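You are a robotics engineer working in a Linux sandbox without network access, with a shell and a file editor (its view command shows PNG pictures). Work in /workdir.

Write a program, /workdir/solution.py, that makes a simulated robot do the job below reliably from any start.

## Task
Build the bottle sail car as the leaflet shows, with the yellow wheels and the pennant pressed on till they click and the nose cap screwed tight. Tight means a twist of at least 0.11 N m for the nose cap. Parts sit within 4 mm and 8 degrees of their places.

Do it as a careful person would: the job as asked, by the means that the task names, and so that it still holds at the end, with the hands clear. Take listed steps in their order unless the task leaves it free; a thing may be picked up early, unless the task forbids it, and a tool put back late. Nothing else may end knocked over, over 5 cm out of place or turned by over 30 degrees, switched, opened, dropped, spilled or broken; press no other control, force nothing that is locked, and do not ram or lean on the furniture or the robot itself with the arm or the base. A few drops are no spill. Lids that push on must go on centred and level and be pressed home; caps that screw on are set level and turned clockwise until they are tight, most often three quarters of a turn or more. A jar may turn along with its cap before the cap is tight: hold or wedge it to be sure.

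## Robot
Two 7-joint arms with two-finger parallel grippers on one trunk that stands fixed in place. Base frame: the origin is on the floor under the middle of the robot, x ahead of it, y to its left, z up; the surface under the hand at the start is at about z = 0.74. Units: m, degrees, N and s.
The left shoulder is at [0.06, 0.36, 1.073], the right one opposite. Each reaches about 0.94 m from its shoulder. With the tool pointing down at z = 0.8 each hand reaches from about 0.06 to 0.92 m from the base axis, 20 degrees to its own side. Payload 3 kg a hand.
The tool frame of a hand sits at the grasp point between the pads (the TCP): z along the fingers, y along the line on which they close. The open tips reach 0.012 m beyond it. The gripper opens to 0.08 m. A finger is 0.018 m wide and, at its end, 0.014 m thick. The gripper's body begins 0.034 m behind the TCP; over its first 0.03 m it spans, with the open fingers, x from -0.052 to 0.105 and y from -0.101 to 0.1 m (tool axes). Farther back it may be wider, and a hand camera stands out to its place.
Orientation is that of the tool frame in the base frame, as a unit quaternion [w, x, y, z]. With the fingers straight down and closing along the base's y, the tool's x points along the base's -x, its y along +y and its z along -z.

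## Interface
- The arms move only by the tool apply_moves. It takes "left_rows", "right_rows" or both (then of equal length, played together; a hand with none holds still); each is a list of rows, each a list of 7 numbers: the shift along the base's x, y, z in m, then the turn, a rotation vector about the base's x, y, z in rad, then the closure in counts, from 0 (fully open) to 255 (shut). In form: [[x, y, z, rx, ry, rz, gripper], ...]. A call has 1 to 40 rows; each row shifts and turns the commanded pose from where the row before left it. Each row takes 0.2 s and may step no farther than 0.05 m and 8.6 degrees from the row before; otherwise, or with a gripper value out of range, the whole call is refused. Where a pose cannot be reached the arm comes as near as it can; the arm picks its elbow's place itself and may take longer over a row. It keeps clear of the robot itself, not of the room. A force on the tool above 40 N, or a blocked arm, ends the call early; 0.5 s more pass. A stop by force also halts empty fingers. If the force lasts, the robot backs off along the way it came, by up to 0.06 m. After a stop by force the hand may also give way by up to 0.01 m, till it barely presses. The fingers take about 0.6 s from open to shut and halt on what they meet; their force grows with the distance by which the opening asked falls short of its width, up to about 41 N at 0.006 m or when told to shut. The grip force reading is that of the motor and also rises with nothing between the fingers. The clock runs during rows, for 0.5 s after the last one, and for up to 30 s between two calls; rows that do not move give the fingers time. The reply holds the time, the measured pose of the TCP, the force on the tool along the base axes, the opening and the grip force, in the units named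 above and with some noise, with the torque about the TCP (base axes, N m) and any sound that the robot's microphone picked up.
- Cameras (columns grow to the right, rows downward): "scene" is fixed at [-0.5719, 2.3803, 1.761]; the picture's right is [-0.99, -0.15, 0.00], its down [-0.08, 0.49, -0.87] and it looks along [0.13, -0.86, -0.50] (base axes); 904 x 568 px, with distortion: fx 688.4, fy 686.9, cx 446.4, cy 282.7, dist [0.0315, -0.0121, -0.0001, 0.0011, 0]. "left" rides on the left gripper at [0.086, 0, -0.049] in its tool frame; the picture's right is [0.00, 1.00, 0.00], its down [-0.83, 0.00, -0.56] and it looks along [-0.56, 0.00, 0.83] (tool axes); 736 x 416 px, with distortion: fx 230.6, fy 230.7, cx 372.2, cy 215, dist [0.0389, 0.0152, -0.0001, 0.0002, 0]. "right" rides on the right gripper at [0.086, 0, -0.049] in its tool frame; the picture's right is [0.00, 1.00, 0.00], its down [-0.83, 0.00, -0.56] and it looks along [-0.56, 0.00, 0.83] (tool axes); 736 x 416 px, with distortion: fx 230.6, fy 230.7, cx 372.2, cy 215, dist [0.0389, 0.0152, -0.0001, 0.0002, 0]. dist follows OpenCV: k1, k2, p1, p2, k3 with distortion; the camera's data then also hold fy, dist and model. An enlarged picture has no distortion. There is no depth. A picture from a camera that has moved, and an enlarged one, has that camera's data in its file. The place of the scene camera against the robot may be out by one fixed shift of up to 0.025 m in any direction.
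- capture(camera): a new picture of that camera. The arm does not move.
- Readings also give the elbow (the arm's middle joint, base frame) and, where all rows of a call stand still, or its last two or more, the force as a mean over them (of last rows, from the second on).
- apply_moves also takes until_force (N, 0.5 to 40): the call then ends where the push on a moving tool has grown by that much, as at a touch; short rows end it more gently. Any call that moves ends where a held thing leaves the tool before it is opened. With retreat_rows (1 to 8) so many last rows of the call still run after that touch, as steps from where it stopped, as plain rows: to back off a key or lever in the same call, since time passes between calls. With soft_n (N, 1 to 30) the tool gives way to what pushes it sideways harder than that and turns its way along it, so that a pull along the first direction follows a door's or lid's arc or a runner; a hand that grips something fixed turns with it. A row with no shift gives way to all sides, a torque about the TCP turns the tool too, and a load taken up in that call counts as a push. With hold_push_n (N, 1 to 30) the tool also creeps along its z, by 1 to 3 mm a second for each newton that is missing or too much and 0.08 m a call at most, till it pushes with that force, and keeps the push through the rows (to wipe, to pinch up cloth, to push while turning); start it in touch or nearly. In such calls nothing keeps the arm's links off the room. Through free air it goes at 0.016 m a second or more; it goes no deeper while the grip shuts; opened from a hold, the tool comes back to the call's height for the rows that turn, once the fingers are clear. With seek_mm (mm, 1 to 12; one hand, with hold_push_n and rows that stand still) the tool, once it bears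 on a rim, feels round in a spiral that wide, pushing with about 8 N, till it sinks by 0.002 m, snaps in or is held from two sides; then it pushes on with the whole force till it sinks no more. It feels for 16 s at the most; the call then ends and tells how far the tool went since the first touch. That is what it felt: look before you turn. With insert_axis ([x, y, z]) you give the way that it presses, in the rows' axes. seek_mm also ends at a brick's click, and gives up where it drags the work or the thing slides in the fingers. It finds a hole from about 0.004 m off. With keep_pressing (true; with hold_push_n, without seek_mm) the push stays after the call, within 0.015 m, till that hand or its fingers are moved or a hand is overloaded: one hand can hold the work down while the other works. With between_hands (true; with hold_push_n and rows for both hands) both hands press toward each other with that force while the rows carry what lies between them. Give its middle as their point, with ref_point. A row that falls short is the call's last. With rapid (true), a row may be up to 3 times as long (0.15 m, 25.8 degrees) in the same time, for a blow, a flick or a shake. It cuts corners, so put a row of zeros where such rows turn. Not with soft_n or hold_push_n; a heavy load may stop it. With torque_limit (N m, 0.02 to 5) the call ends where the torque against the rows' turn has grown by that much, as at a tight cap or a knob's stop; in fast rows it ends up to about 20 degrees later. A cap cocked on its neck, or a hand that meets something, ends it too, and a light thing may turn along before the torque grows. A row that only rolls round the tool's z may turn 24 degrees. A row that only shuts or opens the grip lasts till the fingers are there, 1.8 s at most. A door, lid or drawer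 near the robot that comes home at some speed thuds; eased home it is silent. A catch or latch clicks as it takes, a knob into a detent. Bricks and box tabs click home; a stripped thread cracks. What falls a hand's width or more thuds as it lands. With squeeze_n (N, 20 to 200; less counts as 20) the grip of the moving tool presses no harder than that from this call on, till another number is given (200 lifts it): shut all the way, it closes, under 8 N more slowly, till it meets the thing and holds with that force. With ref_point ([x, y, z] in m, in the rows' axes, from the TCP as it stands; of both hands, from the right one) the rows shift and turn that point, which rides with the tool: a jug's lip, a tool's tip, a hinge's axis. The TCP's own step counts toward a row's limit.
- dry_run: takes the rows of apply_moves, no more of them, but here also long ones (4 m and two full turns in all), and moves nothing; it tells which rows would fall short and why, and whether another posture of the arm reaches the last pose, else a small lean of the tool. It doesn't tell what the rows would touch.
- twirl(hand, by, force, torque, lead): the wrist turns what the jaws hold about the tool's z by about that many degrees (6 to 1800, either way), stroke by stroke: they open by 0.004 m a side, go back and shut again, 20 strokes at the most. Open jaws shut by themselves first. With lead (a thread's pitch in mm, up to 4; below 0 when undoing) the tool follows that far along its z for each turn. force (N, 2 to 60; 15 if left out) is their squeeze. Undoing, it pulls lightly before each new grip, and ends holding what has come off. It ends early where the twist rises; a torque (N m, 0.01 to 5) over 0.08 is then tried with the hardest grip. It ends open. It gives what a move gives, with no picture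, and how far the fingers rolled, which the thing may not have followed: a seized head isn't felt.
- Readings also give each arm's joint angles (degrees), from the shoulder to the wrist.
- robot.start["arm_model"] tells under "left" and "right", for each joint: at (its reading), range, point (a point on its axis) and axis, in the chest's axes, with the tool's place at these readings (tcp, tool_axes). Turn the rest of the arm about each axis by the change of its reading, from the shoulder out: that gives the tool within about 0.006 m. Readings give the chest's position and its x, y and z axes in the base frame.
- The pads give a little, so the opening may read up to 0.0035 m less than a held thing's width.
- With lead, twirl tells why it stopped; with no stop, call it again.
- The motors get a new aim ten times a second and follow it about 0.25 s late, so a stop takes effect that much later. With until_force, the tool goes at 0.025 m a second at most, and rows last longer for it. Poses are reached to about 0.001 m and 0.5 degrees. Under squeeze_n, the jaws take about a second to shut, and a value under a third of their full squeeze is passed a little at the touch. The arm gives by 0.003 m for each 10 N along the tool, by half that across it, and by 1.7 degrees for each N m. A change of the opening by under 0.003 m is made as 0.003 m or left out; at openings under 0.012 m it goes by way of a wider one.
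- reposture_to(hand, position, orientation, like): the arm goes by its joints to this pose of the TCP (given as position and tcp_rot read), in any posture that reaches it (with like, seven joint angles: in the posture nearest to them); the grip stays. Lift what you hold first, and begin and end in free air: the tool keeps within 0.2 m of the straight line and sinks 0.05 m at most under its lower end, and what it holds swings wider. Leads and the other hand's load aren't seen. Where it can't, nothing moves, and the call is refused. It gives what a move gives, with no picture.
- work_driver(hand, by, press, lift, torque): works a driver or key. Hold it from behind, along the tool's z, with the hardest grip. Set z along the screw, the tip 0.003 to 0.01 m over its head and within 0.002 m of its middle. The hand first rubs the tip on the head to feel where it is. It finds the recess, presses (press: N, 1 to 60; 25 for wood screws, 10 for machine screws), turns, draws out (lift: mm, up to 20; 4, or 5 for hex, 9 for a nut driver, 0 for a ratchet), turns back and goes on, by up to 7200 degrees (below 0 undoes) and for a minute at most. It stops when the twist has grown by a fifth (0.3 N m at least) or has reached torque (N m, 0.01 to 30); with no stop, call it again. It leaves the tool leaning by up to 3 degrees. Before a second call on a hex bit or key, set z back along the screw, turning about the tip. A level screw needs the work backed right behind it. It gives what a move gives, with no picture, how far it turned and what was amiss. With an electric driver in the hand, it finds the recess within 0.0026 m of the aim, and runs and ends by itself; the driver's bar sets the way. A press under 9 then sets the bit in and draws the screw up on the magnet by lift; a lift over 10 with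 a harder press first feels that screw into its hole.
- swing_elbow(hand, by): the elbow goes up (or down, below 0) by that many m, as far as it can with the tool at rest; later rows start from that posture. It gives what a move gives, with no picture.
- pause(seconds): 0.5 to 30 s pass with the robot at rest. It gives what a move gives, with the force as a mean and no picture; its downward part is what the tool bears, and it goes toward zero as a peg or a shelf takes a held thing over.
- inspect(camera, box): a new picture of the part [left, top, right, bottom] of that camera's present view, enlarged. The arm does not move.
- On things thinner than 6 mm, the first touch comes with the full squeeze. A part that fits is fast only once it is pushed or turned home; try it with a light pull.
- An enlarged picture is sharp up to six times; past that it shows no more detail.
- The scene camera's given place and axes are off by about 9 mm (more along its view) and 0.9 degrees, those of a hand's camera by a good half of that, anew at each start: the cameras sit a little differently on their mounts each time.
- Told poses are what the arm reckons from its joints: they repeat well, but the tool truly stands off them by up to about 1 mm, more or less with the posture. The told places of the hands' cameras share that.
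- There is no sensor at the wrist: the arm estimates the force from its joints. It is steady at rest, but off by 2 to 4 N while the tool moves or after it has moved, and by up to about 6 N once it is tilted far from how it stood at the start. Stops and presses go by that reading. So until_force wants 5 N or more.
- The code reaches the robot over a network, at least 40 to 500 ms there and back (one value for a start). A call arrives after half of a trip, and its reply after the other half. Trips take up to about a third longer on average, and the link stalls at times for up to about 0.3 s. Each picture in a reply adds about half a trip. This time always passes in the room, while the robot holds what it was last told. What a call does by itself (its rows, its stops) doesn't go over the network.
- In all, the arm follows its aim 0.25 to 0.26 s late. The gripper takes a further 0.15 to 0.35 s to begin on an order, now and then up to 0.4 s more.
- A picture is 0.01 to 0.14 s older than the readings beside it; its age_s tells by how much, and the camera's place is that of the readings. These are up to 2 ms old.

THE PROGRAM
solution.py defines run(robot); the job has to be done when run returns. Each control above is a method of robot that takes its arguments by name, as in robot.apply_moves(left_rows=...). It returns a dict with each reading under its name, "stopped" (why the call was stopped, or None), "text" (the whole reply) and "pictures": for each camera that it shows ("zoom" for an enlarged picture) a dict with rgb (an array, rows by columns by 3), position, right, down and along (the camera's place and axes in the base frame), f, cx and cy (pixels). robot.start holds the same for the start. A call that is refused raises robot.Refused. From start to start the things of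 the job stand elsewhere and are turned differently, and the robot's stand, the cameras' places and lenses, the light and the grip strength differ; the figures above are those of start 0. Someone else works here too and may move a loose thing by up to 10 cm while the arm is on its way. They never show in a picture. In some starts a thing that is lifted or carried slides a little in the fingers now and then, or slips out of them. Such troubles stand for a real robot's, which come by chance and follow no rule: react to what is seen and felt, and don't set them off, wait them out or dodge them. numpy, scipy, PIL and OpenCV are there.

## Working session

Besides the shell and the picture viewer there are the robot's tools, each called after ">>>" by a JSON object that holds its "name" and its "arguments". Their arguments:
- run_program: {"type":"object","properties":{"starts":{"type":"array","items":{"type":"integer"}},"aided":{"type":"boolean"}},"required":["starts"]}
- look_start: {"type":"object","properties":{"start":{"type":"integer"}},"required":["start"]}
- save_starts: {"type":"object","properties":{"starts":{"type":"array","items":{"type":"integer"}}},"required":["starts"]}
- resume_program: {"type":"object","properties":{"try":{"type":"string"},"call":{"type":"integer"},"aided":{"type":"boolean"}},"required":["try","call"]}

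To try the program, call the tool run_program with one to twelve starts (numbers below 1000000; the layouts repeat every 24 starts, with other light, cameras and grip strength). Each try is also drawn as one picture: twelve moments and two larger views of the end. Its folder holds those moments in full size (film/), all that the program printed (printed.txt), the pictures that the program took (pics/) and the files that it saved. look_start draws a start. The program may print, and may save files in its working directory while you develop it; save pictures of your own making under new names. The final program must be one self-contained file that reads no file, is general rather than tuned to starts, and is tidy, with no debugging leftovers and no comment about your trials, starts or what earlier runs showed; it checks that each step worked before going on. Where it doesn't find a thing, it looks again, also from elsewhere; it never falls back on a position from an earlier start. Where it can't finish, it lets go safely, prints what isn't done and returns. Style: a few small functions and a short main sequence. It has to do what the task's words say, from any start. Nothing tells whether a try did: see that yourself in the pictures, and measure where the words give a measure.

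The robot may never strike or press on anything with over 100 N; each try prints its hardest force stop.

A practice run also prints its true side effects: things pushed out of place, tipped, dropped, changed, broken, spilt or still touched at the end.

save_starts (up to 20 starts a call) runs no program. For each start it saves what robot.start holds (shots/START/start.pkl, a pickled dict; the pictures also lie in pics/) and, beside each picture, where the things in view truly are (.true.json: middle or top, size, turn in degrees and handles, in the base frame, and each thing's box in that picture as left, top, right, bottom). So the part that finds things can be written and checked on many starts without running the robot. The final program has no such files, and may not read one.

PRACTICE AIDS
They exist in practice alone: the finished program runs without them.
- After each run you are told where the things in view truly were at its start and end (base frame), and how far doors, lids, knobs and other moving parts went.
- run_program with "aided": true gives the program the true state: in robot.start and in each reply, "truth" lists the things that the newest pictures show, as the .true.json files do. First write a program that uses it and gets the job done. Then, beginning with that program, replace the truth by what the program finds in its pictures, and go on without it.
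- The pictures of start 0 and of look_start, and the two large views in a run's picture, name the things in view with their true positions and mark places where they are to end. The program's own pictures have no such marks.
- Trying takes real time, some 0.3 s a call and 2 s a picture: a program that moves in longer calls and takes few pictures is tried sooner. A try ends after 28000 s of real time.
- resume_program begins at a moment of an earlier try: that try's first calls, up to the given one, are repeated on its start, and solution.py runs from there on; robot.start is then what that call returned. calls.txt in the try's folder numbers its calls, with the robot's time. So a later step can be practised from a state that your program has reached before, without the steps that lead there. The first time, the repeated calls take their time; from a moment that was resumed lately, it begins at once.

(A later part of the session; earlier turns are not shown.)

```bash
cd /workdir && cat src/i_assembly.py src/j_main.py dev.py e13.py mk.py ed.py
```

```text
# ---------------------------------------------------------------- assembling

def way_out(cell, seat):
    return Z if seat.kind is BOTTLE else cell.seat_pose(seat)[:3, 2]


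def mouth_of(cell, seat):
    """Where a part first meets its seat."""
    return place_of(cell.seat_pose(seat)) + (seat.stroke + seat.kind.corners[:, 2].min()) * way_out(cell, seat)


def loose_part(cell, kind):
    """The loose part of a kind that is nearest to the car."""
    parts = [thing for thing in cell.all(kind) if thing not in cell.built.values()]
    if not parts:
        raise Trouble(f"no {kind.name} is in sight")
    return min(parts, key=lambda part: np.linalg.norm(part.middle - cell.car.middle))


def fetch_for(cell, seat, car_pose, spins=(0,)):
    """Fetches the part for a seat, with a grip that will do when the car stands in a given pose."""
    part, motion = loose_part(cell, seat.kind), car_pose @ inv(cell.car.pose)
    pose, way = motion @ cell.seat_pose(seat), motion[:3, :3] @ way_out(cell, seat)
    hands = [getattr(cell, seat.side)] if seat.side else cell.hands
    like = car_pose @ seat.tool if seat.side else None
    return part, fetch(cell, part, lambda: [Reach(hand, part, pose @ turn(z=spin), 10, like, way, car_pose)
                                            for hand in hands for spin in spins])


def tool_at(plan, part, seat, out):
    """The tool's pose that has the part so far out of its seat."""
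    cell = plan.hand.cell
    return shift(*out * way_out(cell, seat)) @ tool_for(part, cell.seat_pose(seat), plan.end)


def sight(hand, part, seat):
    """Measures a part and what it goes onto, with both cameras."""
    cell = hand.cell
    points = np.vstack([part.corners, mouth_of(cell, seat) + 35 * np.r_[np.eye(3), -np.eye(3)]])
    measure([hand, hand.other], [part] + family(cell.built[seat.base]), points)


def line_up(plan, part, seat):
    """Brings a held part to just before its seat."""
    hand, cell = plan.hand, plan.hand.cell
    travel(hand, tool_at(plan, part, seat, seat.stroke + 15))
    if seat.hold is None:
        take_vantage(hand.other, mouth_of(cell, seat), 280, avoid=[hand.eye], elevations=(20, 35),
                     targets=[part, cell.built[seat.base]])
    hand.way_back = hand.pose
    sight(hand, part, seat)
    hand.go(tool_at(plan, part, seat, seat.stroke + 4), 4, 2)
    sight(hand, part, seat)


def standing(cell, part, seat):
    """How far a part is out of its seat, and how far its tip is off the seat's line."""
    home, way = cell.seat_pose(seat), way_out(cell, seat)
    tip = (0, 0, part.kind.corners[:, 2].min())
    away = moved(part.pose, tip) - moved(home, tip)
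    return away @ way, np.linalg.norm(np.cross(away, way))


def slide_in(plan, part, seat, short=0.0):
    """Slides a lined-up part in, up to short of home. If it meets the rim, it is tried again a little aside."""
    hand, cell = plan.hand, plan.hand.cell
    across = swung(np.eye(4), Z, way_out(cell, seat))[:3, :2]
    for aside in ((0, 0), (0, 0), (1, 0), (-1, 0), (0, 1), (0, -1)):
        before, inside = (shift(*across @ aside) @ tool_at(plan, part, seat, seat.stroke + out) for out in (2.5, -5))
        hand.follow([before] + line(before, inside, 1), until_force=6)
        sight(hand, part, seat)
        out, off = standing(cell, part, seat)
        if out < seat.stroke - 3 and off < 2:
            hand.go(tool_at(plan, part, seat, short - 0.5), 4, until_force=7)
            sight(hand, part, seat)
            return
        hand.go(tool_at(plan, part, seat, seat.stroke + 4), 4, 2)
        sight(hand, part, seat)
    raise Trouble(f"the {part.kind.name} does not go in")


def leave(hand, part, name):
    """Lets go of a part in its seat."""
    cell, seat = hand.cell, SEATS[name]
    part.ride(cell.built[seat.base])
    part.offset, cell.built[name] = seat.pose, part
    let_go(hand, 10)


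def push(plan, part, seat, limit):
    """Pushes a lined-up part on, bit by bit, till it clicks or the force is at the limit. Tells the arms' give."""
    hand, cell = plan.hand, plan.hand.cell
    way, idle, clicks = way_out(cell, seat), hand.force, cell.clicks
    start, pushed = standing(cell, part, seat)[0], 0
    while cell.clicks == clicks and (hand.force - idle) @ way < limit and pushed < start + 3 + 1.3 * limit:
        pushed += 1.5
        hand.follow([shift(*-1.5 * way) @ hand.pose] * 3)
        log("push", pushed, "out %.1f off %.1f" % standing(cell, part, seat), "F %.1f" % ((hand.force - idle) @ way), hand.force - idle, hand.other.force)
    return pushed - start + standing(cell, part, seat)[0]


def press_on(plan, part, name):
    """Presses a lined-up part on till it clicks, and lets go of it."""
    hand, cell, seat = plan.hand, plan.hand.cell, SEATS[name]
    clicks, give = cell.clicks, push(plan, part, seat, 33)
    hand.follow([shift(*give * way_out(cell, seat)) @ hand.pose] * 3)
    state(hand, "eased")
    if cell.clicks == clicks:
        raise Trouble(f"the {name} did not click")
    leave(hand, part, name)


def fit_axles(cell):
    """The right hand holds the chassis just above the table while the left one slides the axles in."""
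    car, place = cell.car, make_room(cell, AXLES + WHEELS, 180)
    raised = shift(z=15) @ place
    carry = fetch(cell, car, lambda: [Reach(cell.right, car, raised, like=raised @ BY_POSTS)])
    travel(cell.right, raised @ inv(car.offset))
    for name in [name for name in AXLES if name not in cell.built]:
        axle, plan = fetch_for(cell, SEATS[name], car.pose)
        line_up(plan, axle, SEATS[name])
        slide_in(plan, axle, SEATS[name])
        leave(cell.left, axle, name)
    park(cell.left)
    put(carry._replace(pose=settled(cell, car, place)), car)


def levelled(car):
    """The car's pose when it is tipped up level about its red wheels and clear of the table."""
    pose = swung(car.pose, Z, Z, moved(car.pose, (0, -30.5, -21)))
    return shift(z=TABLE + 23 - pose[2, 3]) @ pose


def fit_wheel(cell, name):
    """The left hand holds an axle level by its red wheel while the right one presses a yellow wheel on."""
    car, seat, holder = cell.car, SEATS[name], cell.left
    station(cell, WHEELS, 180)
    wheel, plan = fetch_for(cell, seat, levelled(car))
    park(plan.hand)
    hold_like(holder, cell.built[seat.base], seat.hold)
    car.ride(holder)
    holder.go(levelled(car) @ inv(car.offset), 3, 2)
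    measure([holder], family(cell.built[seat.base]))
    line_up(plan, wheel, seat)
    plan.hand.follow([tool_at(plan, wheel, seat, seat.stroke + 2)] * 3)
    press_on(plan, wheel, name)
    park(plan.hand)
    holder.go(shift(z=-2) @ holder.pose)
    let_go(holder)


def screw_tight(hand, seat):
    """Turns the cap clockwise, stroke by stroke, till the hand that holds the bottle feels it tight."""
    cell, holder = hand.cell, hand.other
    axis, start, idle = cell.seat_pose(seat), hand.pose, holder.torque
    for stroke in range(30):
        for angle in np.linspace(0, STROKE, 9)[1:]:
            stop = hand.follow([axis @ turn(z=-5) @ inv(axis) @ hand.pose] * 3, torque_limit=0.2)
            twist = (idle - holder.torque) @ axis[:3, 2]
            log("screw", stroke, angle, "twist %.3f own %.3f" % (twist, hand.torque @ axis[:3, 2]), "F", hand.force @ axis[:3, 2], holder.force @ axis[:3, 2], moved(inv(axis), place_of(hand.pose)), stop or "")
            if twist > 0.18:
                return
        hand.set_jaws(40)
        hand.go(start, 20, 7)
        hand.set_jaws(0)
        hand.follow([shift(*-0.8 * axis[:3, 2]) @ hand.pose] * 2)
    raise Trouble("the cap does not come tight")


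def fit_cap(cell, name):
    """The right hand holds the bottle while the left one screws the cap on."""
    seat = SEATS[name]
    station(cell, [name], -90)
    cap, plan = fetch_for(cell, seat, cell.car.pose)
    park(plan.hand)
    hold_like(cell.right, cell.built["bottle"], seat.hold)
    axis = cell.seat_pose(seat)
    plan = plan._replace(end=axis @ turn(z=STROKE / 2) @ inv(axis) @ plan.end)
    line_up(plan, cap, seat)
    plan.hand.follow([tool_at(plan, cap, seat, seat.stroke + 2)] * 3)
    push(plan, cap, seat, 4)
    sight(plan.hand, cap, seat)
    log("cap stands", standing(cell, cap, seat))
    screw_tight(plan.hand, seat)
    leave(plan.hand, cap, name)
    let_go(cell.right)


def fit_from_above(cell, name):
    """Lowers a part into its seat while the other hand's camera watches."""
    seat = SEATS[name]
    if name == "bottle":
        station(cell, ["cap"], -90)
    part, plan = fetch_for(cell, seat, cell.car.pose)
    line_up(plan, part, seat)
    slide_in(plan, part, seat)
    log("stands", standing(cell, part, seat), misfit(part, cell.seat_pose(seat)))
    leave(plan.hand, part, name)


def turn_aft(hand, part, seat):
    """Turns a held part about its own upright axis, the way that the wrist allows, till it points as in its seat."""
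    for _ in range(2):
        angle = heading(hand.cell.seat_pose(seat)[:3, 0]) - heading(part.pose[:3, 0])
        slack = Kinematics.EASY[6] - hand.posture[6]
        roll, about = (angle - slack + 180) % 360 - 180 + slack, shift(*place_of(part.pose))
        hand.follow([about @ turn(z=step) @ inv(about) @ hand.pose
                     for step in np.r_[np.linspace(0, roll, int(abs(roll) / 5) + 2), roll, roll]])
        measure([hand], [part])


def fit_pennant(cell, name):
    """Sets the pennant loosely on the mast, pointing anywhere. Then takes it from above, turns it and presses it on."""
    seat, mast = SEATS[name], cell.built["mast"]
    part, plan = fetch_for(cell, seat, cell.car.pose, range(0, 360, 30))
    loosely = seat._replace(pose=inv(mast.pose) @ plan.pose)
    line_up(plan, part, loosely)
    slide_in(plan, part, loosely, 3)
    log("stands", standing(cell, part, seat))
    part.ride(mast)
    let_go(plan.hand, 10)
    plan = hold(part, lambda: [(Reach(hand, part, part.pose), Reach(hand, part, cell.seat_pose(seat), 10))
                               for hand in cell.hands])
    part.ride(plan.hand)
    plan.hand.way_back = shift(z=30) @ plan.hand.pose
    turn_aft(plan.hand, part, seat)
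    press_on(plan, part, name)


# ---------------------------------------------------------------- the job

def set_down(hand, thing):
    """Sets a held thing down as it is gripped, wherever there is room."""
    cell = hand.cell
    poses = [pose for _, pose in stops_for(cell, thing, thing.kind.stops, near=thing.middle[:2])]
    if thing is cell.car:
        poses.insert(0, settled(cell, thing, thing.pose))
    for reach in (Reach(hand, thing, pose, 12) for pose in poses):
        if (plan := plan_grip(reach, reach)).cost < np.inf:
            return put(plan, thing)
    raise Trouble(f"there is no place for the {thing.kind.name}")


def empty_hands(cell):
    """Backs out of whatever was under way and leaves both hands empty."""
    for hand in sorted(cell.hands, key=lambda hand: cell.car in hand.load):
        thing = next((thing for thing in hand.load if thing.carrier is hand), None)
        if thing and hand.width < 1.5:
            cell.lose(thing)
        elif thing:
            if hand.way_back is not None:
                hand.go(hand.way_back, 3, 2)
            try:
                set_down(hand, thing)
            except Trouble:
                if hand.load:
                    hand.go(shift(z=TABLE - thing.corners[:, 2].min()) @ hand.pose, 5, until_force=6)
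        if hand.closure:
            let_go(hand)
            hand.set_jaws(80)


def build(cell):
    """Fills the seats that are still empty, in the leaflet's order."""
    if any(hand.play is UNTRUED for hand in cell.hands) or not cell.ready:
        get_bearings(cell)
        cell.ready = True
    for name in SEATS:
        if name not in cell.built:
            save(cell, name.replace(" ", "_"))
            survey(cell)
            if name in AXLES:
                fit_axles(cell)
            else:
                {WHEEL: fit_wheel, CAP: fit_cap, PENNANT: fit_pennant}.get(SEATS[name].kind, fit_from_above)(cell, name)
    survey(cell)


def run(robot):
    cell = Cell(robot)
    resume(cell)
    for _ in range(8):
        try:
            return build(cell)
        except Trouble as trouble:
            print(f"{trouble}; trying again")
            log("TROUBLE", trouble)
            empty_hands(cell)
    print("Not done:", ", ".join(name for name in SEATS if name not in cell.built))


# ======== dev only
import pickle, base64, time, os
np.set_printoptions(precision=1, suppress=True, linewidth=200)
_N=[0]; _CELL=[None]; _LOG=[None]
def log(*a):
    if _LOG[0] is None: _LOG[0]=open('log.txt' if 'Fake' not in globals() else '/tmp/log.txt','w')
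    print('%6.1f'%(_CELL[0].reply['t'] if _CELL[0] else 0),*a,file=_LOG[0],flush=True)
def six(T): return step_between(np.eye(4),T)
def draw(view,things,scene):
    im=(np.clip(view.rgb,0,1)**0.85*255).astype(np.uint8).copy()
    bodies=[b for t in {*scene,*things} for b in t.bodies()]
    for t in things:
        m=Match(view,t,1.0,bodies)
        for p,o,s in zip(view.pixels(moved(t.pose,m.points)),m.offsets,m.strengths):
            ok=abs(o)<max(1.2,0.6*m.scale)
            cv2.circle(im,tuple((p*16).round().astype(int)),16,(0,255,0) if ok and s>0.2 else (255,255,0) if ok else (255,0,0),-1,cv2.LINE_AA,4)
    return im[::-1,::-1]
_fit=fit
def fit(doubts,views,scene,reach,*a,**k):
    before=[t.pose for t in doubts]; t0=time.process_time()
    if _CELL[0] is not None and not getattr(fit,'quiet',False) and 'Fake' not in globals():
        T=list({*scene,*doubts}); ix=lambda c: T.index(c) if c in T else None
        loose=a[0] if a else ()
        pickle.dump(dict(things=[(t.kind.name,t.pose,ix(t.carrier)) for t in T],doubts=[(ix(t),d) for t,d in doubts.items()],reach=reach,play=tuple(a[1]),
            views=[dict(told=v.told,camera=v.camera,f=v.f,centre=v.centre,loose=v in loose,gains=getattr(v,'gains',np.ones(3)),blockers=[(s.corners,p) for s,p in v.blockers]) for v in views]),open(f'fit{_N[0]+1:03d}.pkl','wb'))
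    r=_fit(doubts,views,scene,reach,*a,**k)
    if _CELL[0] is not None and not getattr(fit,'quiet',False):
        _N[0]+=1; dt=time.process_time()-t0
        log(f'  fit#{_N[0]} ({dt:.1f}s)',*[f'{t.kind.name} {s.sum()/max(len(s),1):.2f}/{len(s)} d={step_between(b,t.pose)}' for t,b,s in zip(doubts,before,r[1])])
        cv2.imwrite(f'fit{_N[0]:03d}.jpg',np.hstack([draw(v,list(doubts),scene) for v in views[-2:]])[...,::-1])
    return r
_V=[]
def vdict(v): return dict(told=v.told,camera=v.mounted,f=v.f,centre=v.centre,gains=v.gains,blockers=[(s.corners,p) for s,p in v.blockers])
_vi=View.__init__
def _v(self,picture,mount=np.eye(4),gains=np.ones(3),blockers=()): _vi(self,picture,mount,gains,blockers); self.gains=gains; _V.append(self); del _V[:-4]
View.__init__=_v
_POST=open('postures.txt' if 'Fake' not in globals() and not os.path.exists('src') else '/dev/null','w')
_call=Cell.call; _init=Cell.__init__
def _i(self,robot): _init(self,robot); _CELL[0]=self; self.n=0
def _c(self,control,**a):
    _call(self,control,**a); r=self.reply
    if 'Fake' not in globals():
        for h in self.hands:
            if h.side+'_rows' in a: print(h.side,r['t'],*h.posture,*h.pose[:3].ravel().round(4),*h.force,*h.torque,*h.other.force,*h.other.torque,file=_POST,flush=True)
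    extra={k:v for k,v in r.items() if k not in ('text','pictures','t','stopped','truth') and not k.startswith(('left','right','chest'))}
    opts={k:v for k,v in a.items() if not k.endswith('_rows')}
    if 'click' in r.get('text','') or 'crack' in r.get('text','') or 'thud' in r.get('text',''): log('TEXT',r['text'][-300:].replace('\n',' | '))
    if r['stopped'] or extra or opts:
        for h in self.hands:
            if h.side+'_rows' in a: log('    ',h.side[0],len(a[h.side+'_rows']),opts,place_of(h.pose),'w%.1f'%h.width,'F',h.force,'M',r[h.side+'_torque'],r['stopped'] or '',extra or '')
Cell.__init__=_i; Cell.call=_c
KINDS={k.name:k for k in list(globals().values()) if isinstance(k,Kind)}; KINDS.update({k.holder.name:k.holder for k in KINDS.values() if k.holder})
def show(a):
    if isinstance(a,Thing): return a.kind.name
    if isinstance(a,Hand): return a.side
    if isinstance(a,Plan): return 'plan(inf)' if a.hand is None else f'plan({a.hand.side} c={a.cost:.2f} w={a.width} at {place_of(a.start).round()} z{a.start[:3,2]} x{a.start[:3,0]} -> {place_of(a.end).round()} z{a.end[:3,2]} x{a.end[:3,0]})'
    if isinstance(a,np.ndarray) and a.shape==(4,4): return f'pose{place_of(a).round()} h{heading(a[:3,0]):.0f}'
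    if isinstance(a,(str,int,float,bool)): return str(a)
    if isinstance(a,(list,tuple)) and not isinstance(a,Seat): return '['+' '.join(map(show,a))+']'
    return ''
def traced(name):
    f=globals()[name]
    def g(*a,**k):
        log(name,*[show(x) for x in a]); t=time.process_time()
        try: r=f(*a,**k)
        except Trouble as e: log(name,'TROUBLE',e); raise
        if name.startswith(('plan_')): log('  ->',show(r),'(%.1fs)'%(time.process_time()-t))
        return r
    globals()[name]=g
for _n in 'station make_room line_up slide_in press_on empty_hands set_down grasp put let_go fetch hold plan_regrip plan_work_place insert press screw_on calibrate survey recover look_round'.split():
    if _n in globals(): traced(_n)
def quiet(name):
    f=globals()[name]
    def g(*a,**k):
        fit.quiet=True; t=time.process_time()
        if name=='recognise' and 'Fake' not in globals() and _CELL[0]:
            _N[0]+=1; rec=dict(things=[(t.kind.name,t.pose) for t in a[0].things],cand=[t.kind.name for t in a[1]],place=a[3],table=(a[0].table,a[0].table_half),play=np.maximum(a[2].play,a[2].other.play)); del _V[:]
        try: r=f(*a,**k)
        finally: fit.quiet=False
        if name=='recognise' and 'Fake' not in globals() and _CELL[0]: pickle.dump(dict(rec,views=[vdict(v) for v in _V]),open(f'rec{_N[0]:03d}.pkl','wb'))
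        if name=='recognise' and _CELL[0]: log('  recognise#%d'%_N[0],a[1][0].kind.colour,a[2].side,a[3].round(),'->',r and (r.kind.name,r.middle.round(),r.pose[2,:3].round(2).tolist(),round(heading(r.pose[:3,0]))),'%.1fs'%(time.process_time()-t))
        elif name!='recognise' and not r: log('  GONE',a[1].kind.name)
        return r
    globals()[name]=g
quiet('recognise'); quiet('still_there')
def state(h,tag=''): log(tag,h.side,place_of(h.pose),'w%.1f'%h.width,'F',h.force,'M',h.cell.reply[h.side+'_torque'])
def save(cell,name):
    idx=lambda c: None if c is None else c.side if isinstance(c,Hand) else cell.things.index(c)
    d=dict(things=[(t.kind.name,t.offset,idx(t.carrier),{k:v for k,v in t.__dict__.items() if k not in ('kind','offset','carrier')}) for t in cell.things],reply={k:v for k,v in cell.reply.items() if k not in('pictures','text','arm_model','truth')},hands=[(h.closure,h.mount,h.gains) for h in cell.hands],built={k:idx(v) for k,v in cell.built.items() if v in cell.things},table=(cell.table,cell.table_half))
    pickle.dump(d,open(f'/tmp/fs/{cell.robot.n}_{name}.pkl' if 'Fake' in globals() else f'state_{name}.pkl','wb'))
    log('SAVED',name,'t=%.2f'%cell.reply['t'])
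def resume(cell):
    if 'STATE' in globals(): restore(cell,STATE); cell.ready=True
def restore(cell,blob):
    d=pickle.loads(base64.b64decode(blob))
    cell.things=[Thing(KINDS[n] if n in KINDS else holder_kind(KINDS[n.replace(' holder','')]),o) for n,o,c,e in d['things']]
    for t,(n,o,c,e) in zip(cell.things,d['things']):
        t.carrier=None if c is None else getattr(cell,c) if isinstance(c,str) else cell.things[c]; t.__dict__.update(e)
    for h,(c,m,g) in zip(cell.hands,d['hands']): h.closure,h.mount,h.gains=c,m,g
    cell.lost=[]
    for h in cell.hands: h.play=TRUED
    if 'built' in d: cell.built={k:cell.things[v] for k,v in d['built'].items()}; cell.table,cell.table_half=d['table']

# dev: skip a step that failed twice
def run(robot):
    cell = Cell(robot); fails = collections.Counter()
    for _ in range(14):
        try:
            return build(cell)
        except Trouble as trouble:
            print(f"{trouble}; trying again"); log("TROUBLE", trouble)
            name = next((n for n in SEATS if n not in cell.built), None); fails[name] += 1
            try: empty_hands(cell)
            except Trouble as e: log("TROUBLE in empty_hands", e)
            if fails[name] >= 2 and name in ("bottle", "cap", "fin", "sail", "pennant"):
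                SEATS.pop(name); log("SKIP", name)
                if name == "bottle": SEATS.pop("cap")
            if fails[name] >= 4: break
# mk.py [final | exp.py [state.pkl]]
import sys,glob,base64
src=''.join(open(f).read() for f in sorted(glob.glob('src/?_*.py')))
if sys.argv[1:2]!=['final']:
    src+=open('dev.py').read()
    if len(sys.argv)>2: src+='\nSTATE=%r\n'%base64.b64encode(open(sys.argv[2],'rb').read())
    if len(sys.argv)>1: src+=open(sys.argv[1]).read()
open('solution.py','w').write(src)
def sub(f,a,b,n=1):
    import glob
    f=glob.glob(f'/workdir/src/{f}_*.py')[0] if len(f)==1 else f
    s=open(f).read(); assert s.count(a)>=1,(f,a); open(f,'w').write(s.replace(a,b) if n==0 else s.replace(a,b,n))
def cut(f,a,b,new):
    """replace from start of a up to start of b (b None: to the end)"""
    import glob
    f=glob.glob(f'/workdir/src/{f}_*.py')[0] if len(f)==1 else f
    s=open(f).read(); i=s.index(a); j=len(s) if b is None else s.index(b,i+1); open(f,'w').write(s[:i]+new+s[j:])
```

```bash
cd /workdir && ls runs | tail -8; awk '$1>560' runs/022_start52/log.txt | grep -v recognise | cut -c1-220 | head -130
```

```text
019_start32
020_start1
021_start49
021_start53
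021_start56
022_start52
022_start54
022_start64
 562.6   fit#70 (1.8s) yellow wheel 0.81/197 d=[-0.3  0.  -0.4  0.2  0.1 -0.3] axle 0.60/47 d=[ 0.1  0.  -0.2 -0.1 -0.  -0. ] chassis 0.90/89 d=[ 0.1  0.  -0.1 -0.1 -0.  -0. ]
 566.0 press_on plan(right c=1.39 w=42 at [ 653. -137.  759.] z[-0.4  0.7 -0.7] x[-0.3  0.6  0.8] -> [633. -38. 762.] z[-0.   0.8 -0.6] x[-0.   0.6  0.8]) yellow wheel rear wheel
 567.2 push 1.5 out 11.1 off 0.2 F -0.0 [-0.5  0.   0. ] [-0.2  1.7  1.4]
 568.3 push 3.0 out 9.6 off 0.4 F -0.2 [-0.5  0.2 -0.4] [-0.2  1.8  1.5]
 569.5 push 4.5 out 7.6 off 0.4 F -0.3 [-1.   0.3 -0.8] [-0.2  1.8  1.4]
 570.7 push 6.0 out 6.1 off 0.1 F -1.2 [-0.2  1.2 -0.1] [-0.1  2.2  1.5]
 571.9 push 7.5 out 5.0 off 0.2 F -1.0 [ 0.8  1.  -0.1] [-0.6  2.1  1.4]
 573.0 push 9.0 out 3.6 off 0.2 F -0.5 [0.  0.5 0.3] [-0.6  2.   1.5]
 574.2 push 10.5 out 2.1 off 0.3 F -0.4 [0.1 0.4 0.6] [-0.9  2.   1.4]
 575.4 push 12.0 out 1.5 off 0.1 F 0.3 [ 0.4 -0.3  0.6] [-1.3  2.7  1.4]
 576.5 push 13.5 out 1.4 off 0.4 F 2.7 [-0.7 -2.7 -0.2] [-0.7  4.   1.8]
 577.7 push 15.0 out 1.4 off 0.1 F 3.8 [-0.5 -3.8 -0.2] [-1.1  5.1  1.5]
 578.9 push 16.5 out 1.4 off 0.1 F 4.9 [-0.4 -4.9 -0.1] [-1.3  6.1  1.8]
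 580.1 push 18.0 out 1.4 off 0.2 F 6.5 [-0.1 -6.5 -0.4] [-1.1  7.1  1.5]
 581.3 push 19.5 out 1.2 off 0.2 F 7.9 [-0.3 -7.9 -0.1] [-1.4  7.7  2. ]
 582.5 push 21.0 out 1.0 off 0.2 F 8.7 [ 1.5 -8.7 -0.8] [-2.8  8.9  1.6]
 583.6 push 22.5 out 1.4 off 0.4 F 10.3 [  1.4 -10.3  -1. ] [-2.9  9.8  1.6]
 584.9 push 24.0 out 1.0 off 0.2 F 11.7 [  1.3 -11.7   0.5] [-3.2 10.9  1.6]
 586.0 push 25.5 out 1.1 off 0.1 F 12.7 [  1.9 -12.7   0.6] [-3.1 12.3  1.7]
 587.2 push 27.0 out 1.1 off 0.1 F 15.0 [  1.6 -15.    0.7] [-2.5 14.2  1. ]
 588.4 push 28.5 out 1.5 off 0.1 F 16.1 [  1.2 -16.1   0.6] [-2.9 14.5  0.8]
 589.6 push 30.0 out 1.2 off 0.0 F 16.9 [  1.4 -16.9  -0.1] [-3.3 15.3  1. ]
 590.7      r 3 {} [636.6 -27.8 761.1] w40.9 F [  1.6 -16.1  -2.9] M [0.25, 0.18, 0.11]  {'heard': 'snap'}
 590.7 push 31.5 out 0.5 off 0.4 F 17.3 [  1.2 -17.3  -0.4] [-2.3 16.1  1. ]
 591.9 eased right [634.2 -37.7 761.4] w40.9 F [-1.4  1.6 -0.9] M [-0.08, 0.02, -0.1]
 591.9 let_go right 10
 601.2 let_go left
 603.8 SAVED front_wheel t=603.80
 603.8 survey 
 609.8 station  [rear wheel front wheel] 180
 609.8 make_room  [rear wheel front wheel] 180
 609.8 plan_work_place  [ ] 180
 609.8   -> [pose[700.   4. 761.] h-179  []] (1.6s)
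 609.8 fetch  yellow wheel 
 609.8 plan_regrip  yellow wheel  []
 609.8   -> plan(left c=2.04 w=42 at [792. 349. 768.] z[ 0.2 -0.  -1. ] x[-1.   0.  -0.2] -> [ 650. -135.  761.] z[ 0.1 -0.2 -1. ] x[-0.5  0.9 -0.2]) (1.5s)
 609.8 grasp plan(left c=2.04 w=42 at [792. 349. 768.] z[ 0.2 -0.  -1. ] x[-1.   0.  -0.2] -> [ 650. -135.  761.] z[ 0.1 -0.2 -1. ] x[-0.5  0.9 -0.2]) yellow wheel
 622.0   fit#71 (0.5s) yellow wheel 0.73/139 d=[-2.7  1.3  1.  -0.  -0.3 -0.1]
 625.4      l 6 {'until_force': 8} [789.9 350.7 768.7] w60.2 F [ 2.2 -1.3  0.4] M [-0.14, 0.35, 0.1]  
 626.8      l 1 {'squeeze_n': 200} [789.9 350.6 768.8] w40.9 F [ 2.4 -1.3  0.1] M [-0.12, 0.35, 0.12]  
 628.4   fit#72 (0.4s) yellow wheel 0.82/157 d=[ 1.6  0.1  0.9 -0.2  4.1 -0.1]
 628.4 put plan(left c=2.04 w=42 at [792. 349. 768.] z[ 0.2 -0.  -1. ] x[-1.   0.  -0.2] -> [ 650. -135.  761.] z[ 0.1 -0.2 -1. ] x[-0.5  0.9 -0.2]) yellow wheel
 634.9   fit#73 (0.3s) yellow wheel 0.82/158 d=[ 0.5 -0.3 -0.7  0.1  0.7  0.2]
 637.9      l 4 {'until_force': 7} [ 649.8 -132.7  760.6] w40.9 F [ 0.2 -1.3  0.1] M [0.13, 0.14, 0.19]  
 637.9 let_go left
 640.4   fit#74 (0.5s) yellow wheel 0.96/168 d=[-0.1 -0.  -0.9 -0.7 -0.4 -0.4]
 640.4 grasp plan(right c=1.49 w=42 at [ 652. -137.  759.] z[-0.4  0.7 -0.7] x[-0.3  0.6  0.8] -> [766. -36. 762.] z[-0.   0.8 -0.6] x[-0.   0.6  0.8]) yellow wheel
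 653.9   fit#75 (0.3s) yellow wheel 0.57/200 d=[-0.6  1.5  1.   0.5  0.3  0.4]
 657.1      r 6 {'until_force': 8} [ 652.3 -135.2  760. ] w59.8 F [2.2 0.9 0.1] M [-0.03, 0.16, 0.34]  
 658.8      r 1 {'squeeze_n': 200} [ 652.1 -135.8  759.3] w41.3 F [ 2.   1.6 -1. ] M [-0.01, 0.24, 0.34]  
 660.3   fit#76 (0.5s) yellow wheel 0.95/184 d=[ 0.4  0.6  1.8 -0.2 -0.  -0. ]
 666.3 hold axle 
 666.3 grasp plan(left c=1.96 w=42 at [765.  51. 760.] z[ 0.  -0.8 -0.6] x[ 0.  -0.6  0.8] -> [765.  51. 760.] z[ 0.  -0.8 -0.6] x[ 0.  -0.6  0.8]) axle
 673.5   fit#77 (0.7s) axle 0.66/97 d=[-1.2  3.5  0.8  1.  -0.3  0.1] chassis 0.97/93 d=[-1.1 -1.9  0.1  0.6 -0.3 -0.1]
 677.0      l 6 {'until_force': 8} [764.1  54.7 760.5] w60.2 F [-1.5  1.6  1.4] M [-0.22, -0.25, 0.05]  
 678.7      l 1 {'squeeze_n': 200} [764.   54.7 760.6] w40.9 F [-1.4  1.5  1.1] M [-0.22, -0.26, 0.06]  
 679.5   fit#78 (0.9s) axle 0.99/83 d=[-0.3 -0.1  0.4  0.6 -0.8  0.3] chassis 0.87/98 d=[-0.2  0.1 -1.   0.8 -0.8 -0. ]
 679.5 line_up plan(right c=1.49 w=42 at [ 652. -137.  759.] z[-0.4  0.7 -0.7] x[-0.3  0.6  0.8] -> [766. -36. 762.] z[-0.   0.8 -0.6] x[-0.   0.6  0.8]) yellow wheel 
 686.8   fit#79 (2.6s) yellow wheel 0.87/195 d=[-0.  -0.  -0.6 -0.   0.1  0.5] axle 0.90/21 d=[-0.   2.  -0.7 -0.7  0.2  0.6] chassis 0.99/103 d=[ 0.4  1.  -0.2 -0.7  0.2  0.6]
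 691.3   fit#80 (2.5s) yellow wheel 0.82/180 d=[-0.1 -0.1  0.7 -1.4  0.1 -0. ] axle 0.88/24 d=[-0.2 -0.1 -0.1 -0.2  0.2 -0. ] chassis 0.89/97 d=[-0.2 -0.   0.4 -0.3  0.2  0. ]
 695.3 press_on plan(right c=1.49 w=42 at [ 652. -137.  759.] z[-0.4  0.7 -0.7] x[-0.3  0.6  0.8] -> [766. -36. 762.] z[-0.   0.8 -0.6] x[-0.   0.6  0.8]) yellow wheel front wheel
 696.5 push 1.5 out 10.2 off 0.4 F -0.8 [ 0.2  0.8 -0.2] [-1.  -0.2  2.7]
 697.7 push 3.0 out 8.8 off 0.3 F -0.5 [ 0.3  0.5 -0.2] [-0.8 -0.2  2.8]
 698.9 push 4.5 out 7.5 off 0.2 F -0.5 [-0.1  0.5  0.1] [-0.9 -0.3  2.9]
 700.0 push 6.0 out 5.6 off 0.1 F -0.9 [0.  0.9 0.2] [-0.7 -0.3  2.7]
 701.2 push 7.5 out 4.0 off 0.2 F -0.6 [-0.5  0.6  1.3] [-0.6 -0.4  2.8]
 702.4 push 9.0 out 2.9 off 0.3 F -0.8 [-0.4  0.8  1.4] [-0.7 -0.1  2.8]
 703.6 push 10.5 out 1.3 off 0.3 F -1.0 [-0.1  1.   1. ] [-0.9 -0.4  2. ]
 704.7 push 12.0 out 1.1 off 0.6 F 1.3 [ 0.2 -1.3  0.8] [-1.3  1.7  1.7]
 705.9 push 13.5 out 1.1 off 0.5 F 2.3 [ 0.3 -2.3  0.7] [-2.   2.9  1.9]
 707.1 push 15.0 out 1.2 off 0.6 F 3.4 [ 0.2 -3.4  0.8] [-1.9  3.7  1.8]
 708.3 push 16.5 out 1.3 off 0.4 F 5.0 [-0.1 -5.   0.9] [-1.8  4.8  1.7]
 709.4 push 18.0 out 1.3 off 0.7 F 5.7 [-0.2 -5.7  1.1] [-1.7  5.1  2.2]
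 710.6 push 19.5 out 1.3 off 0.6 F 6.9 [ 0.4 -6.9  1.4] [-1.7  7.   0.4]
 711.8 push 21.0 out 1.3 off 0.6 F 8.1 [ 1.1 -8.1  1.1] [-2.7  8.   1.4]
 713.0 push 22.5 out 1.3 off 0.8 F 9.6 [ 0.9 -9.6  1.7] [-1.8  8.5  1.3]
 714.1 push 24.0 out 1.0 off 0.5 F 10.6 [  1.4 -10.6   1.9] [-1.9  9.2  0.9]
 715.3 push 25.5 out 0.9 off 0.8 F 12.2 [  1.7 -12.2   2.1] [-2.1 10.4  1.2]
 716.5 push 27.0 out 0.9 off 0.9 F 13.4 [  1.2 -13.4   2. ] [-1.4 11.9  0.9]
 717.6 push 28.5 out 0.8 off 0.8 F 13.6 [  0.6 -13.6   2.3] [-0.7 13.5  0.2]
 718.8 push 30.0 out 0.9 off 0.8 F 14.3 [  0.  -14.3   2.2] [-0.6 14.1  0.1]
 720.0      r 3 {} [769.  -21.1 760. ] w41.3 F [  0.6 -15.2  -1.9] M [0.0, 0.1, 0.2]  {'heard': 'snap'}
 720.0 push 31.5 out -0.1 off 0.6 F 14.9 [ -0.1 -14.9   0.4] [ 0.7 14.5  0.8]
 721.2 eased right [766.1 -31.  759.3] w41.3 F [-1.6  1.9 -1.3] M [0.01, 0.09, 0.15]
 721.2 let_go right 10
 730.5 let_go left
 733.2 SAVED bottle t=733.20
 733.2 survey 
 739.2 station  [cap] -90
 739.2 make_room  [cap] -90
 739.2 plan_work_place  [] -90
 739.2   -> [pose[680.   0. 761.] h-105  []] (1.3s)
 739.2 fetch  chassis 
 739.2 grasp plan(left c=0.30 w=56 at [685.   3. 787.] z[ 0. -0. -1.] x[1. 0. 0.] -> [676. -14. 788.] z[ 0. -0. -1.] x[ 0.3  1.  -0. ]) chassis
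 751.8   fit#81 (0.6s) chassis 0.90/100 d=[ 0.8  3.9  0.   0.2  0.6 -0.5]
 755.3      l 6 {'until_force': 8} [685.5   5.7 786.5] w73.8 F [2.  0.8 0.1] M [-0.14, 0.22, 0.05]  
 757.0      l 1 {'squeeze_n': 200} [685.5   5.6 786.7] w55.6 F [ 1.8  0.6 -0.5] M [-0.21, 0.28, 0.02]  
 758.6   fit#82 (0.5s) chassis 0.99/78 d=[-0.  -1.8 -0.1  0.2  0.1 -0.1]
 758.6 put plan(left c=0.30 w=56 at [685.   3. 787.] z[ 0. -0. -1.] x[1. 0. 0.] -> [676. -14. 788.] z[ 0. -0. -1.] x[ 0.3  1.  -0. ]) chassis
 763.9   fit#83 (0.5s) chassis 1.00/78 d=[-0.9 -0.8 -0.2  0.   0.2  0. ]
 767.0      l 3 {'until_force': 7} [676.1 -13.1 787.5] w55.6 F [ 2.3 -0.3  0.8] M [0.11, 0.29, 0.2]  
 767.0 let_go left
 769.7   fit#84 (0.6s) chassis 0.84/99 d=[ 0.1  0.7 -0.3 -0.2  0.3 -0. ]
 769.7 fetch  bottle 
 769.7 grasp plan(left c=1.20 w=26 at [668. 526. 869.] z[-0.6  0.5 -0.6] x[-0.5  0.4  0.8] -> [704.  89. 794.] z[-0.2 -0.6 -0.8] x[ 0.2  0.7 -0.6]) bottle
 778.2   fit#85 (0.5s) bottle 0.00/134 d=[-0.7  1.   0.8  0.2 -0.5  0.9]
 778.2 grasp TROUBLE the bottle is not where it was
 778.2 fetch TROUBLE the bottle is not where it was
 778.2 TROUBLE the bottle is not where it was
 778.2 empty_hands 
 778.2 let_go left
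 783.2 let_go right
 787.0 SAVED bottle t=787.00
 787.0 survey 
 794.5 station  [cap] -90
 794.5 make_room  [cap] -90
 794.5 plan_work_place  [] -90
 794.5   -> [pose[680.   0. 761.] h-105  []] (1.4s)
 794.5 fetch  bottle 
 794.5 grasp plan(left c=1.20 w=26 at [667. 526. 870.] z[-0.6  0.5 -0.6] x[-0.5  0.4  0.8] -> [704.  89. 794.] z[-0.2 -0.6 -0.8] x[ 0.2  0.7 -0.6]) bottle
 805.3   fit#86 (0.5s) bottle 0.00/138 d=[ 0.3 -0.1  0.1  0.  -0.1 -1. ]
 805.3 grasp TROUBLE the bottle is not where it was
 805.3 fetch TROUBLE the bottle is not where it was
 805.3 TROUBLE the bottle is not where it was
 805.3 empty_hands 
 805.3 let_go left
 810.0 SKIP bottle
 810.0 SAVED fin t=810.00
 810.0 survey 
 814.8 fetch  fin 
```

```bash
cd /workdir && awk '$1>285' runs/022_start54/log.txt | grep -v recognise | cut -c1-220 | head -60; cat mont.py
```

```text
 291.9   fit#36 (0.5s) chassis 0.95/132 d=[ 0.2 -0.2  0.1 -0.1  0.1  0. ]
 295.3      r 5 {'until_force': 8} [658.3  -3.3 773.4] w40.0 F [-1.7  1.9  1.3] M [-0.22, -0.12, 0.01]  
 296.5      r 1 {'squeeze_n': 200} [658.7  -3.4 773.8] w22.0 F [-2.1  1.5  1.6] M [-0.17, -0.14, -0.02]  
 298.1   fit#37 (0.5s) chassis 0.99/90 d=[ 0.6  0.3  0.8  0.3 -0.2  0. ]
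 298.1 put plan(right c=1.76 w=22 at [659.  -3. 773.] z[ 0. -0. -1.] x[-0.1 -1.   0. ] -> [714. -30. 773.] z[ 0.  0. -1.] x[1. 0. 0.]) chassis
 304.1   fit#38 (0.5s) chassis 0.98/91 d=[ 0.8 -0.3 -0.1  0.1  0.  -0.1]
 307.3      r 3 {'until_force': 7} [714.1 -30.4 773.5] w22.0 F [-1.2  1.2  2.9] M [-0.06, -0.23, -0.05]  
 307.3 let_go right
 309.9   fit#39 (0.6s) chassis 1.00/127 d=[ 0.5 -0.2 -0.6 -0.4 -0.3 -0.2]
 309.9 grasp plan(right c=1.21 w=64 at [656.  -1. 781.] z[ 0.  -0.5 -0.9] x[-0.  -0.9  0.5] -> [650.  31. 811.] z[-0.   0.5 -0.9] x[-0.   0.9  0.5]) chassis
 317.4   fit#40 (0.6s) chassis 0.98/161 d=[-0.5 -0.6  0.2 -0.   0.   0. ]
 321.1      r 6 {'until_force': 8} [654.8  -2.5 781. ] w79.9 F [ 0.8  1.7 -0.2] M [-0.04, -0.02, -0.1]  
 322.9      r 1 {'squeeze_n': 200} [655.   -2.6 781. ] w63.4 F [-0.2  1.8 -1. ] M [-0.07, -0.1, -0.06]  
 324.3      r 5 {} [654.9  -2.1 817.5] w53.3 F [ 0.1 -1.3 -0.3] M [0.16, -0.1, -0.27] stopped in row 5 (right hand): the held thing left the tool; the commanded pose is now the measured one {'stopped in row 5 (right hand
 324.3 fetch TROUBLE the chassis did not come up
 324.3 TROUBLE the chassis did not come up
 324.3 empty_hands 
 324.3 set_down right chassis
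 324.3 set_down TROUBLE there is no place for the chassis
 329.9      r 8 {'until_force': 6} [654.8  -2.1 781.1] w0.0 F [-0.1  1.6  1.4] M [-0.06, -0.1, 0.05]  
 329.9 let_go right
 345.8 SAVED front_axle t=345.80
 345.8 survey 
 354.5   GONE chassis
 354.5   GONE mast
 433.5 survey TROUBLE out of sight: chassis
 433.5 TROUBLE out of sight: chassis
 433.5 empty_hands 
 433.5 SAVED front_axle t=433.50
 433.5 survey 
 453.3   GONE mast
 532.1 survey TROUBLE out of sight: chassis
 532.1 TROUBLE out of sight: chassis
 532.1 empty_hands 
 532.1 SAVED front_axle t=532.10
 532.1 survey 
 549.9   GONE mast
 627.8 survey TROUBLE out of sight: chassis
 627.8 TROUBLE out of sight: chassis
 627.8 empty_hands 
import sys,glob
from PIL import Image
# mont.py out cols rot files...
out,cols,rot=sys.argv[1],int(sys.argv[2]),int(sys.argv[3]); fs=sys.argv[4:]
ims=[Image.open(f).convert('RGB').rotate(rot) for f in fs]
w=max(i.width for i in ims);h=max(i.height for i in ims)
W=Image.new('RGB',(w*cols,h*((len(ims)+cols-1)//cols)))
for i,m in enumerate(ims): W.paste(m,(w*(i%cols),h*(i//cols)))
W.save(out)
```

```bash
cd /workdir && awk '$1>812' runs/022_start52/log.txt | grep -v recognise | cut -c1-200 | head -90; cd runs/022_start52; python ../../mont.py /tmp/m.png 2 0 fit085.jpg fit087.jpg fit088.jpg fit089.jpg fit090.jpg fit091.jpg
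```

```text
 814.8 fetch  fin 
 814.8 grasp plan(right c=0.00 w=4 at [ 703. -414.  788.] z[-0.  0. -1.] x[ 0.1 -1.  -0. ] -> [654. -97. 809.] z[ 0. -0. -1.] x[-0.3 -1.   0. ]) fin
 825.3   fit#87 (0.2s) fin 0.97/100 d=[ 3.2 -1.6 -0.1 -0.1 -0.3 -1.2]
 828.4      r 6 {'until_force': 8} [ 706.1 -415.5  787.3] w21.7 F [-0.1  2.5  3.2] M [-0.37, 0.07, 0.01]  
 829.6      r 1 {'squeeze_n': 200} [ 705.9 -415.3  787.7] w2.4 F [-0.3  2.6  4.4] M [-0.29, 0.02, 0.24]  
 831.1   fit#88 (0.3s) fin 0.80/45 d=[-0.1 12.2 -9.7 -7.5  0.  -1.2]
 831.1 line_up plan(right c=0.00 w=4 at [ 703. -414.  788.] z[-0.  0. -1.] x[ 0.1 -1.  -0. ] -> [654. -97. 809.] z[ 0. -0. -1.] x[-0.3 -1.   0. ]) fin 
 841.3   fit#89 (1.7s) fin 0.46/170 d=[-0.6 -4.2 -3.9  2.2 -0.4  0.5] chassis 0.98/130 d=[-0.2 -0.  -0.2  0.1  0.1  0.2]
 845.0   fit#90 (1.3s) fin 0.48/164 d=[-0.3  0.1  1.  -0.2  0.2 -0.6] chassis 0.99/124 d=[-0.1 -0.1 -0.  -0.1  0.1  0. ]
 845.0 slide_in plan(right c=0.00 w=4 at [ 703. -414.  788.] z[-0.  0. -1.] x[ 0.1 -1.  -0. ] -> [654. -97. 809.] z[ 0. -0. -1.] x[-0.3 -1.   0. ]) fin 
 849.0      r 9 {'until_force': 6} [ 651.2 -107.3  826.6] w2.4 F [0.8 2.8 1.3] M [-0.38, 0.02, 0.16]  
 849.0   fit#91 (1.4s) fin 0.61/147 d=[-0.5  0.8 -0.8 -0.8 -0.7  0. ] chassis 0.94/124 d=[-0.2  0.3 -0.2  0.1 -0.   0.1]
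 852.0      r 3 {'until_force': 7} [ 652.1 -108.5  818.6] w2.4 F [1.  1.4 2.1] M [-0.23, 0.06, 0.11]  
 852.0   fit#92 (1.4s) fin 0.64/141 d=[-0.1 -1.1  0.1  0.2  1.  -2. ] chassis 0.91/132 d=[-0.1  0.   0.8  0.7 -0.2 -0.1]
 852.0 stands (np.float64(0.6462993379351836), np.float64(1.0628272309801141)) [1.2 2.4]
 852.0 let_go right 10
 856.5 SAVED mast t=856.50
 856.5 survey 
 866.7 fetch  mast 
 866.7 grasp plan(right c=0.03 w=7.6 at [ 835. -418.  910.] z[ 0.1  0.1 -1. ] x[-0.6 -0.8 -0.2] -> [667. -49. 931.] z[-0.2 -0.  -1. ] x[ 1.   0.3 -0.2]) mast
 878.7   fit#93 (0.3s) mast 0.95/22 d=[ 1.1  0.7  0.3  1.2 -0.5 -4.8]
 882.0      r 6 {'until_force': 8} [ 834.9 -420.4  909.6] w25.2 F [ 0.   1.4 -1.6] M [-0.28, 0.06, 0.04]  
 883.1      r 1 {'squeeze_n': 200} [ 834.9 -420.5  909.5] w7.3 F [-0.4  1.9 -1.2] M [-0.33, 0.08, 0.05]  
 884.7   fit#94 (0.2s) mast 0.94/18 d=[ 1.   1.2 -1.   0.7 -0.7  0.2]
 884.7 line_up plan(right c=0.03 w=7.6 at [ 835. -418.  910.] z[ 0.1  0.1 -1. ] x[-0.6 -0.8 -0.2] -> [667. -49. 931.] z[-0.2 -0.  -1. ] x[ 1.   0.3 -0.2]) mast 
 896.4 line_up TROUBLE the left hand did not arrive: None
 896.4 TROUBLE the left hand did not arrive: None
 896.4 empty_hands 
 896.4 set_down right mast
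 896.4 set_down TROUBLE there is no place for the mast
 900.7      r 15 {'until_force': 6} [666.2 -49.  931.9] w7.3 F [0.1 4.  4.3] M [-0.42, -0.07, 0.25] stopped in row 11 (right hand): the force on the tool changed by as much as was asked; the commanded
 900.7 let_go right
 904.6 SAVED mast t=904.60
 904.6 survey 
 917.4 fetch  mast 
 917.4 grasp plan(right c=0.00 w=7.6 at [667. -49. 931.] z[ 0.  0. -1.] x[-0.1 -1.  -0. ] -> [667. -49. 931.] z[ 0.  0. -1.] x[-0.3 -1.  -0. ]) mast
 927.6   fit#95 (0.2s) mast 0.96/24 d=[ 1.4 -0.5  1.2  0.5 -0.2  9.5]
 930.8      r 6 {'until_force': 8} [669.  -51.2 932.7] w25.5 F [0.8 3.  1.2] M [-0.28, -0.02, 0.23]  
 931.9      r 1 {'squeeze_n': 200} [668.9 -51.2 932.7] w7.3 F [0.7 3.  1.4] M [-0.28, 0.0, 0.25]  
 933.5   fit#96 (0.2s) mast 0.79/19 d=[ 1.7  1.1 -0.5  0.6 -0.2 -0.4]
 933.5 line_up plan(right c=0.00 w=7.6 at [667. -49. 931.] z[ 0.  0. -1.] x[-0.1 -1.  -0. ] -> [667. -49. 931.] z[ 0.  0. -1.] x[-0.3 -1.  -0. ]) mast 
 941.8   fit#97 (1.0s) mast 0.82/34 d=[-0.  -0.9 -0.7 -0.9  0.1 -0.2] chassis 0.90/93 d=[ 2.2 -1.6 -1.  -0.7  0.1  1. ]
 944.2   fit#98 (1.2s) mast 0.85/34 d=[ 0.  -0.2 -0.5 -0.4  0.1  0. ] chassis 0.93/91 d=[-0.  -0.6  0.3 -0.2  0.1 -0. ]
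 944.2 slide_in plan(right c=0.00 w=7.6 at [667. -49. 931.] z[ 0.  0. -1.] x[-0.1 -1.  -0. ] -> [667. -49. 931.] z[ 0.  0. -1.] x[-0.3 -1.  -0. ]) mast 
 948.2      r 9 {'until_force': 6} [669.7 -50.9 955.1] w7.3 F [-0.5  1.8  0.2] M [-0.36, -0.2, 0.11]  
 948.2   fit#99 (1.0s) mast 0.97/34 d=[-0.6  0.8  0.4  0.5  0.   0.2] chassis 0.89/93 d=[-0.1  0.4 -0.3  0.1 -0.1  0. ]
 950.4   fit#100 (1.3s) mast 0.85/34 d=[ 0.5 -0.6 -0.3 -0.5 -0.  -0.2] chassis 0.93/94 d=[-0.1 -0.3  0.5 -0.1  0.  -0.1]
 954.5      r 9 {'until_force': 6} [669.9 -51.3 954.5] w7.3 F [-0.7  3.1  0.7] M [-0.36, -0.1, 0.28]  
 954.5   fit#101 (1.7s) mast 0.82/34 d=[-0.2  0.  -0.1 -0.   0.1  0. ] chassis 0.90/93 d=[ 0.1 -0.2 -0.1 -0.1  0.1  0. ]
 958.4      r 6 {'until_force': 7} [668.8 -51.4 932.8] w7.3 F [0.4 3.9 0.9] M [-0.45, 0.07, 0.17]  
 958.4   fit#102 (1.6s) mast 0.94/33 d=[-0.4  0.1  0.2  0.2  0.   0.1] chassis 0.94/93 d=[-0.7 -0.1  0.   0.  -0.1 -0.3]
 958.4 stands (np.float64(-0.0252721813096568), np.float64(0.34726998851832075)) [0.3 0.3]
 958.4 let_go right 10
 963.0 SAVED sail t=963.00
 963.0 survey 
 972.7 fetch  sail 
 972.7 grasp plan(right c=0.00 w=13 at [ 811. -273.  829.] z[-0.  0. -1.] x[ 0.1 -1.  -0. ] -> [670. -49. 918.] z[-0. -0. -1.] x[-0.2 -1.   0. ]) sail
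 981.8   fit#103 (0.2s) sail 0.67/93 d=[ 1.3  0.4 -0.5  0.3 -0.1 -0.1]
 985.1      r 6 {'until_force': 8} [ 811.8 -272.9  828. ] w31.1 F [2.2 2.1 1.4] M [-0.22, 0.26, 0.09]  
 986.2      r 1 {'squeeze_n': 200} [ 811.8 -272.8  828.1] w12.6 F [2.4 2.1 1.6] M [-0.19, 0.29, 0.1]  
 987.8   fit#104 (0.3s) sail 0.63/86 d=[-0.2 -0.1  0.5  0.2  0.2  0.4]
 987.8 line_up plan(right c=0.00 w=13 at [ 811. -273.  829.] z[-0.  0. -1.] x[ 0.1 -1.  -0. ] -> [670. -49. 918.] z[-0. -0. -1.] x[-0.2 -1.   0. ]) sail 
 997.8   fit#105 (1.6s) sail 0.73/131 d=[ 0.4  0.1  0.2 -0.  -0.  -0.1] mast 0.56/64 d=[ 0.1  0.1 -0.1  0.3 -0.   0.1] chassis 0.88/52 d=[ 0.   0.1 -0.1 -0.1  0.   0.1]
1001.0   fit#106 (1.7s) sail 0.77/131 d=[-0.2  0.1 -0.1 -0.1  0.   0. ] mast 0.57/67 d=[ 0.1 -0.1 -0.  -0.3 -0.  -0. ] chassis 0.85/52 d=[ 0.  -0.2 -0.1 -0.2  0.  -0. ]
1001.0 slide_in plan(right c=0.00 w=13 at [ 811. -273.  829.] z[-0.  0. -1.] x[ 0.1 -1.  -0. ] -> [670. -49. 918.] z[-0. -0. -1.] x[-0.2 -1.   0. ]) sail 
1005.4      r 9 {'until_force': 6} [ 669.2  -48.9 1021. ] w12.6 F [-1.7  2.9  0.7] M [-0.45, -0.15, 0.17]  
1005.4   fit#107 (2.3s) sail 0.76/137 d=[ 0.3 -0.2 -0.2  0.1  0.  -0. ] mast 0.42/66 d=[ 0.1 -0.2  0.2 -0.1 -0.1  0. ] chassis 0.82/57 d=[-0.  -0.2  0.1 -0.   0.1  0. ]
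1014.0      r 27 {'until_force': 7} [669.7 -48.  917.7] w12.6 F [0.1 1.8 6.8] M [-0.35, 0.01, 0.26]  
1014.0   fit#108 (2.3s) sail 0.74/127 d=[-0.1 -0.4  0.4  0.  -0.  -0.1] mast 0.70/27 d=[ 0.2  0.4  0.3  0.   0.3 -0. ] chassis 0.95/79 d=[ 0.2  0.5 -0.2  0.3  0.  -0. ]
1014.0 stands (np.float64(0.5100678777122518), np.float64(0.3843592222667498)) [0.6 0.3]
1014.0 let_go right 10
1019.9 SAVED pennant t=1019.90
1019.9 survey 
1029.2 fetch  pennant 
1029.2 plan_regrip  pennant  [                       ]
1029.2   -> plan(inf) (28.2s)
1029.2 fetch TROUBLE no grip on the pennant serves
1029.2 TROUBLE no grip on the pennant serves
1029.2 empty_hands 
1029.2 let_go right
1064.2 SAVED pennant t=1064.20
1064.2 survey 
1066.9 fetch  pennant 
1066.9 plan_regrip  pennant  [                       ]
1066.9   -> plan(inf) (27.6s)
1066.9 fetch TROUBLE no grip on the pennant serves
1066.9 TROUBLE no grip on the pennant serves
1066.9 empty_hands 
1066.9 SKIP pennant
1066.9 survey 
```

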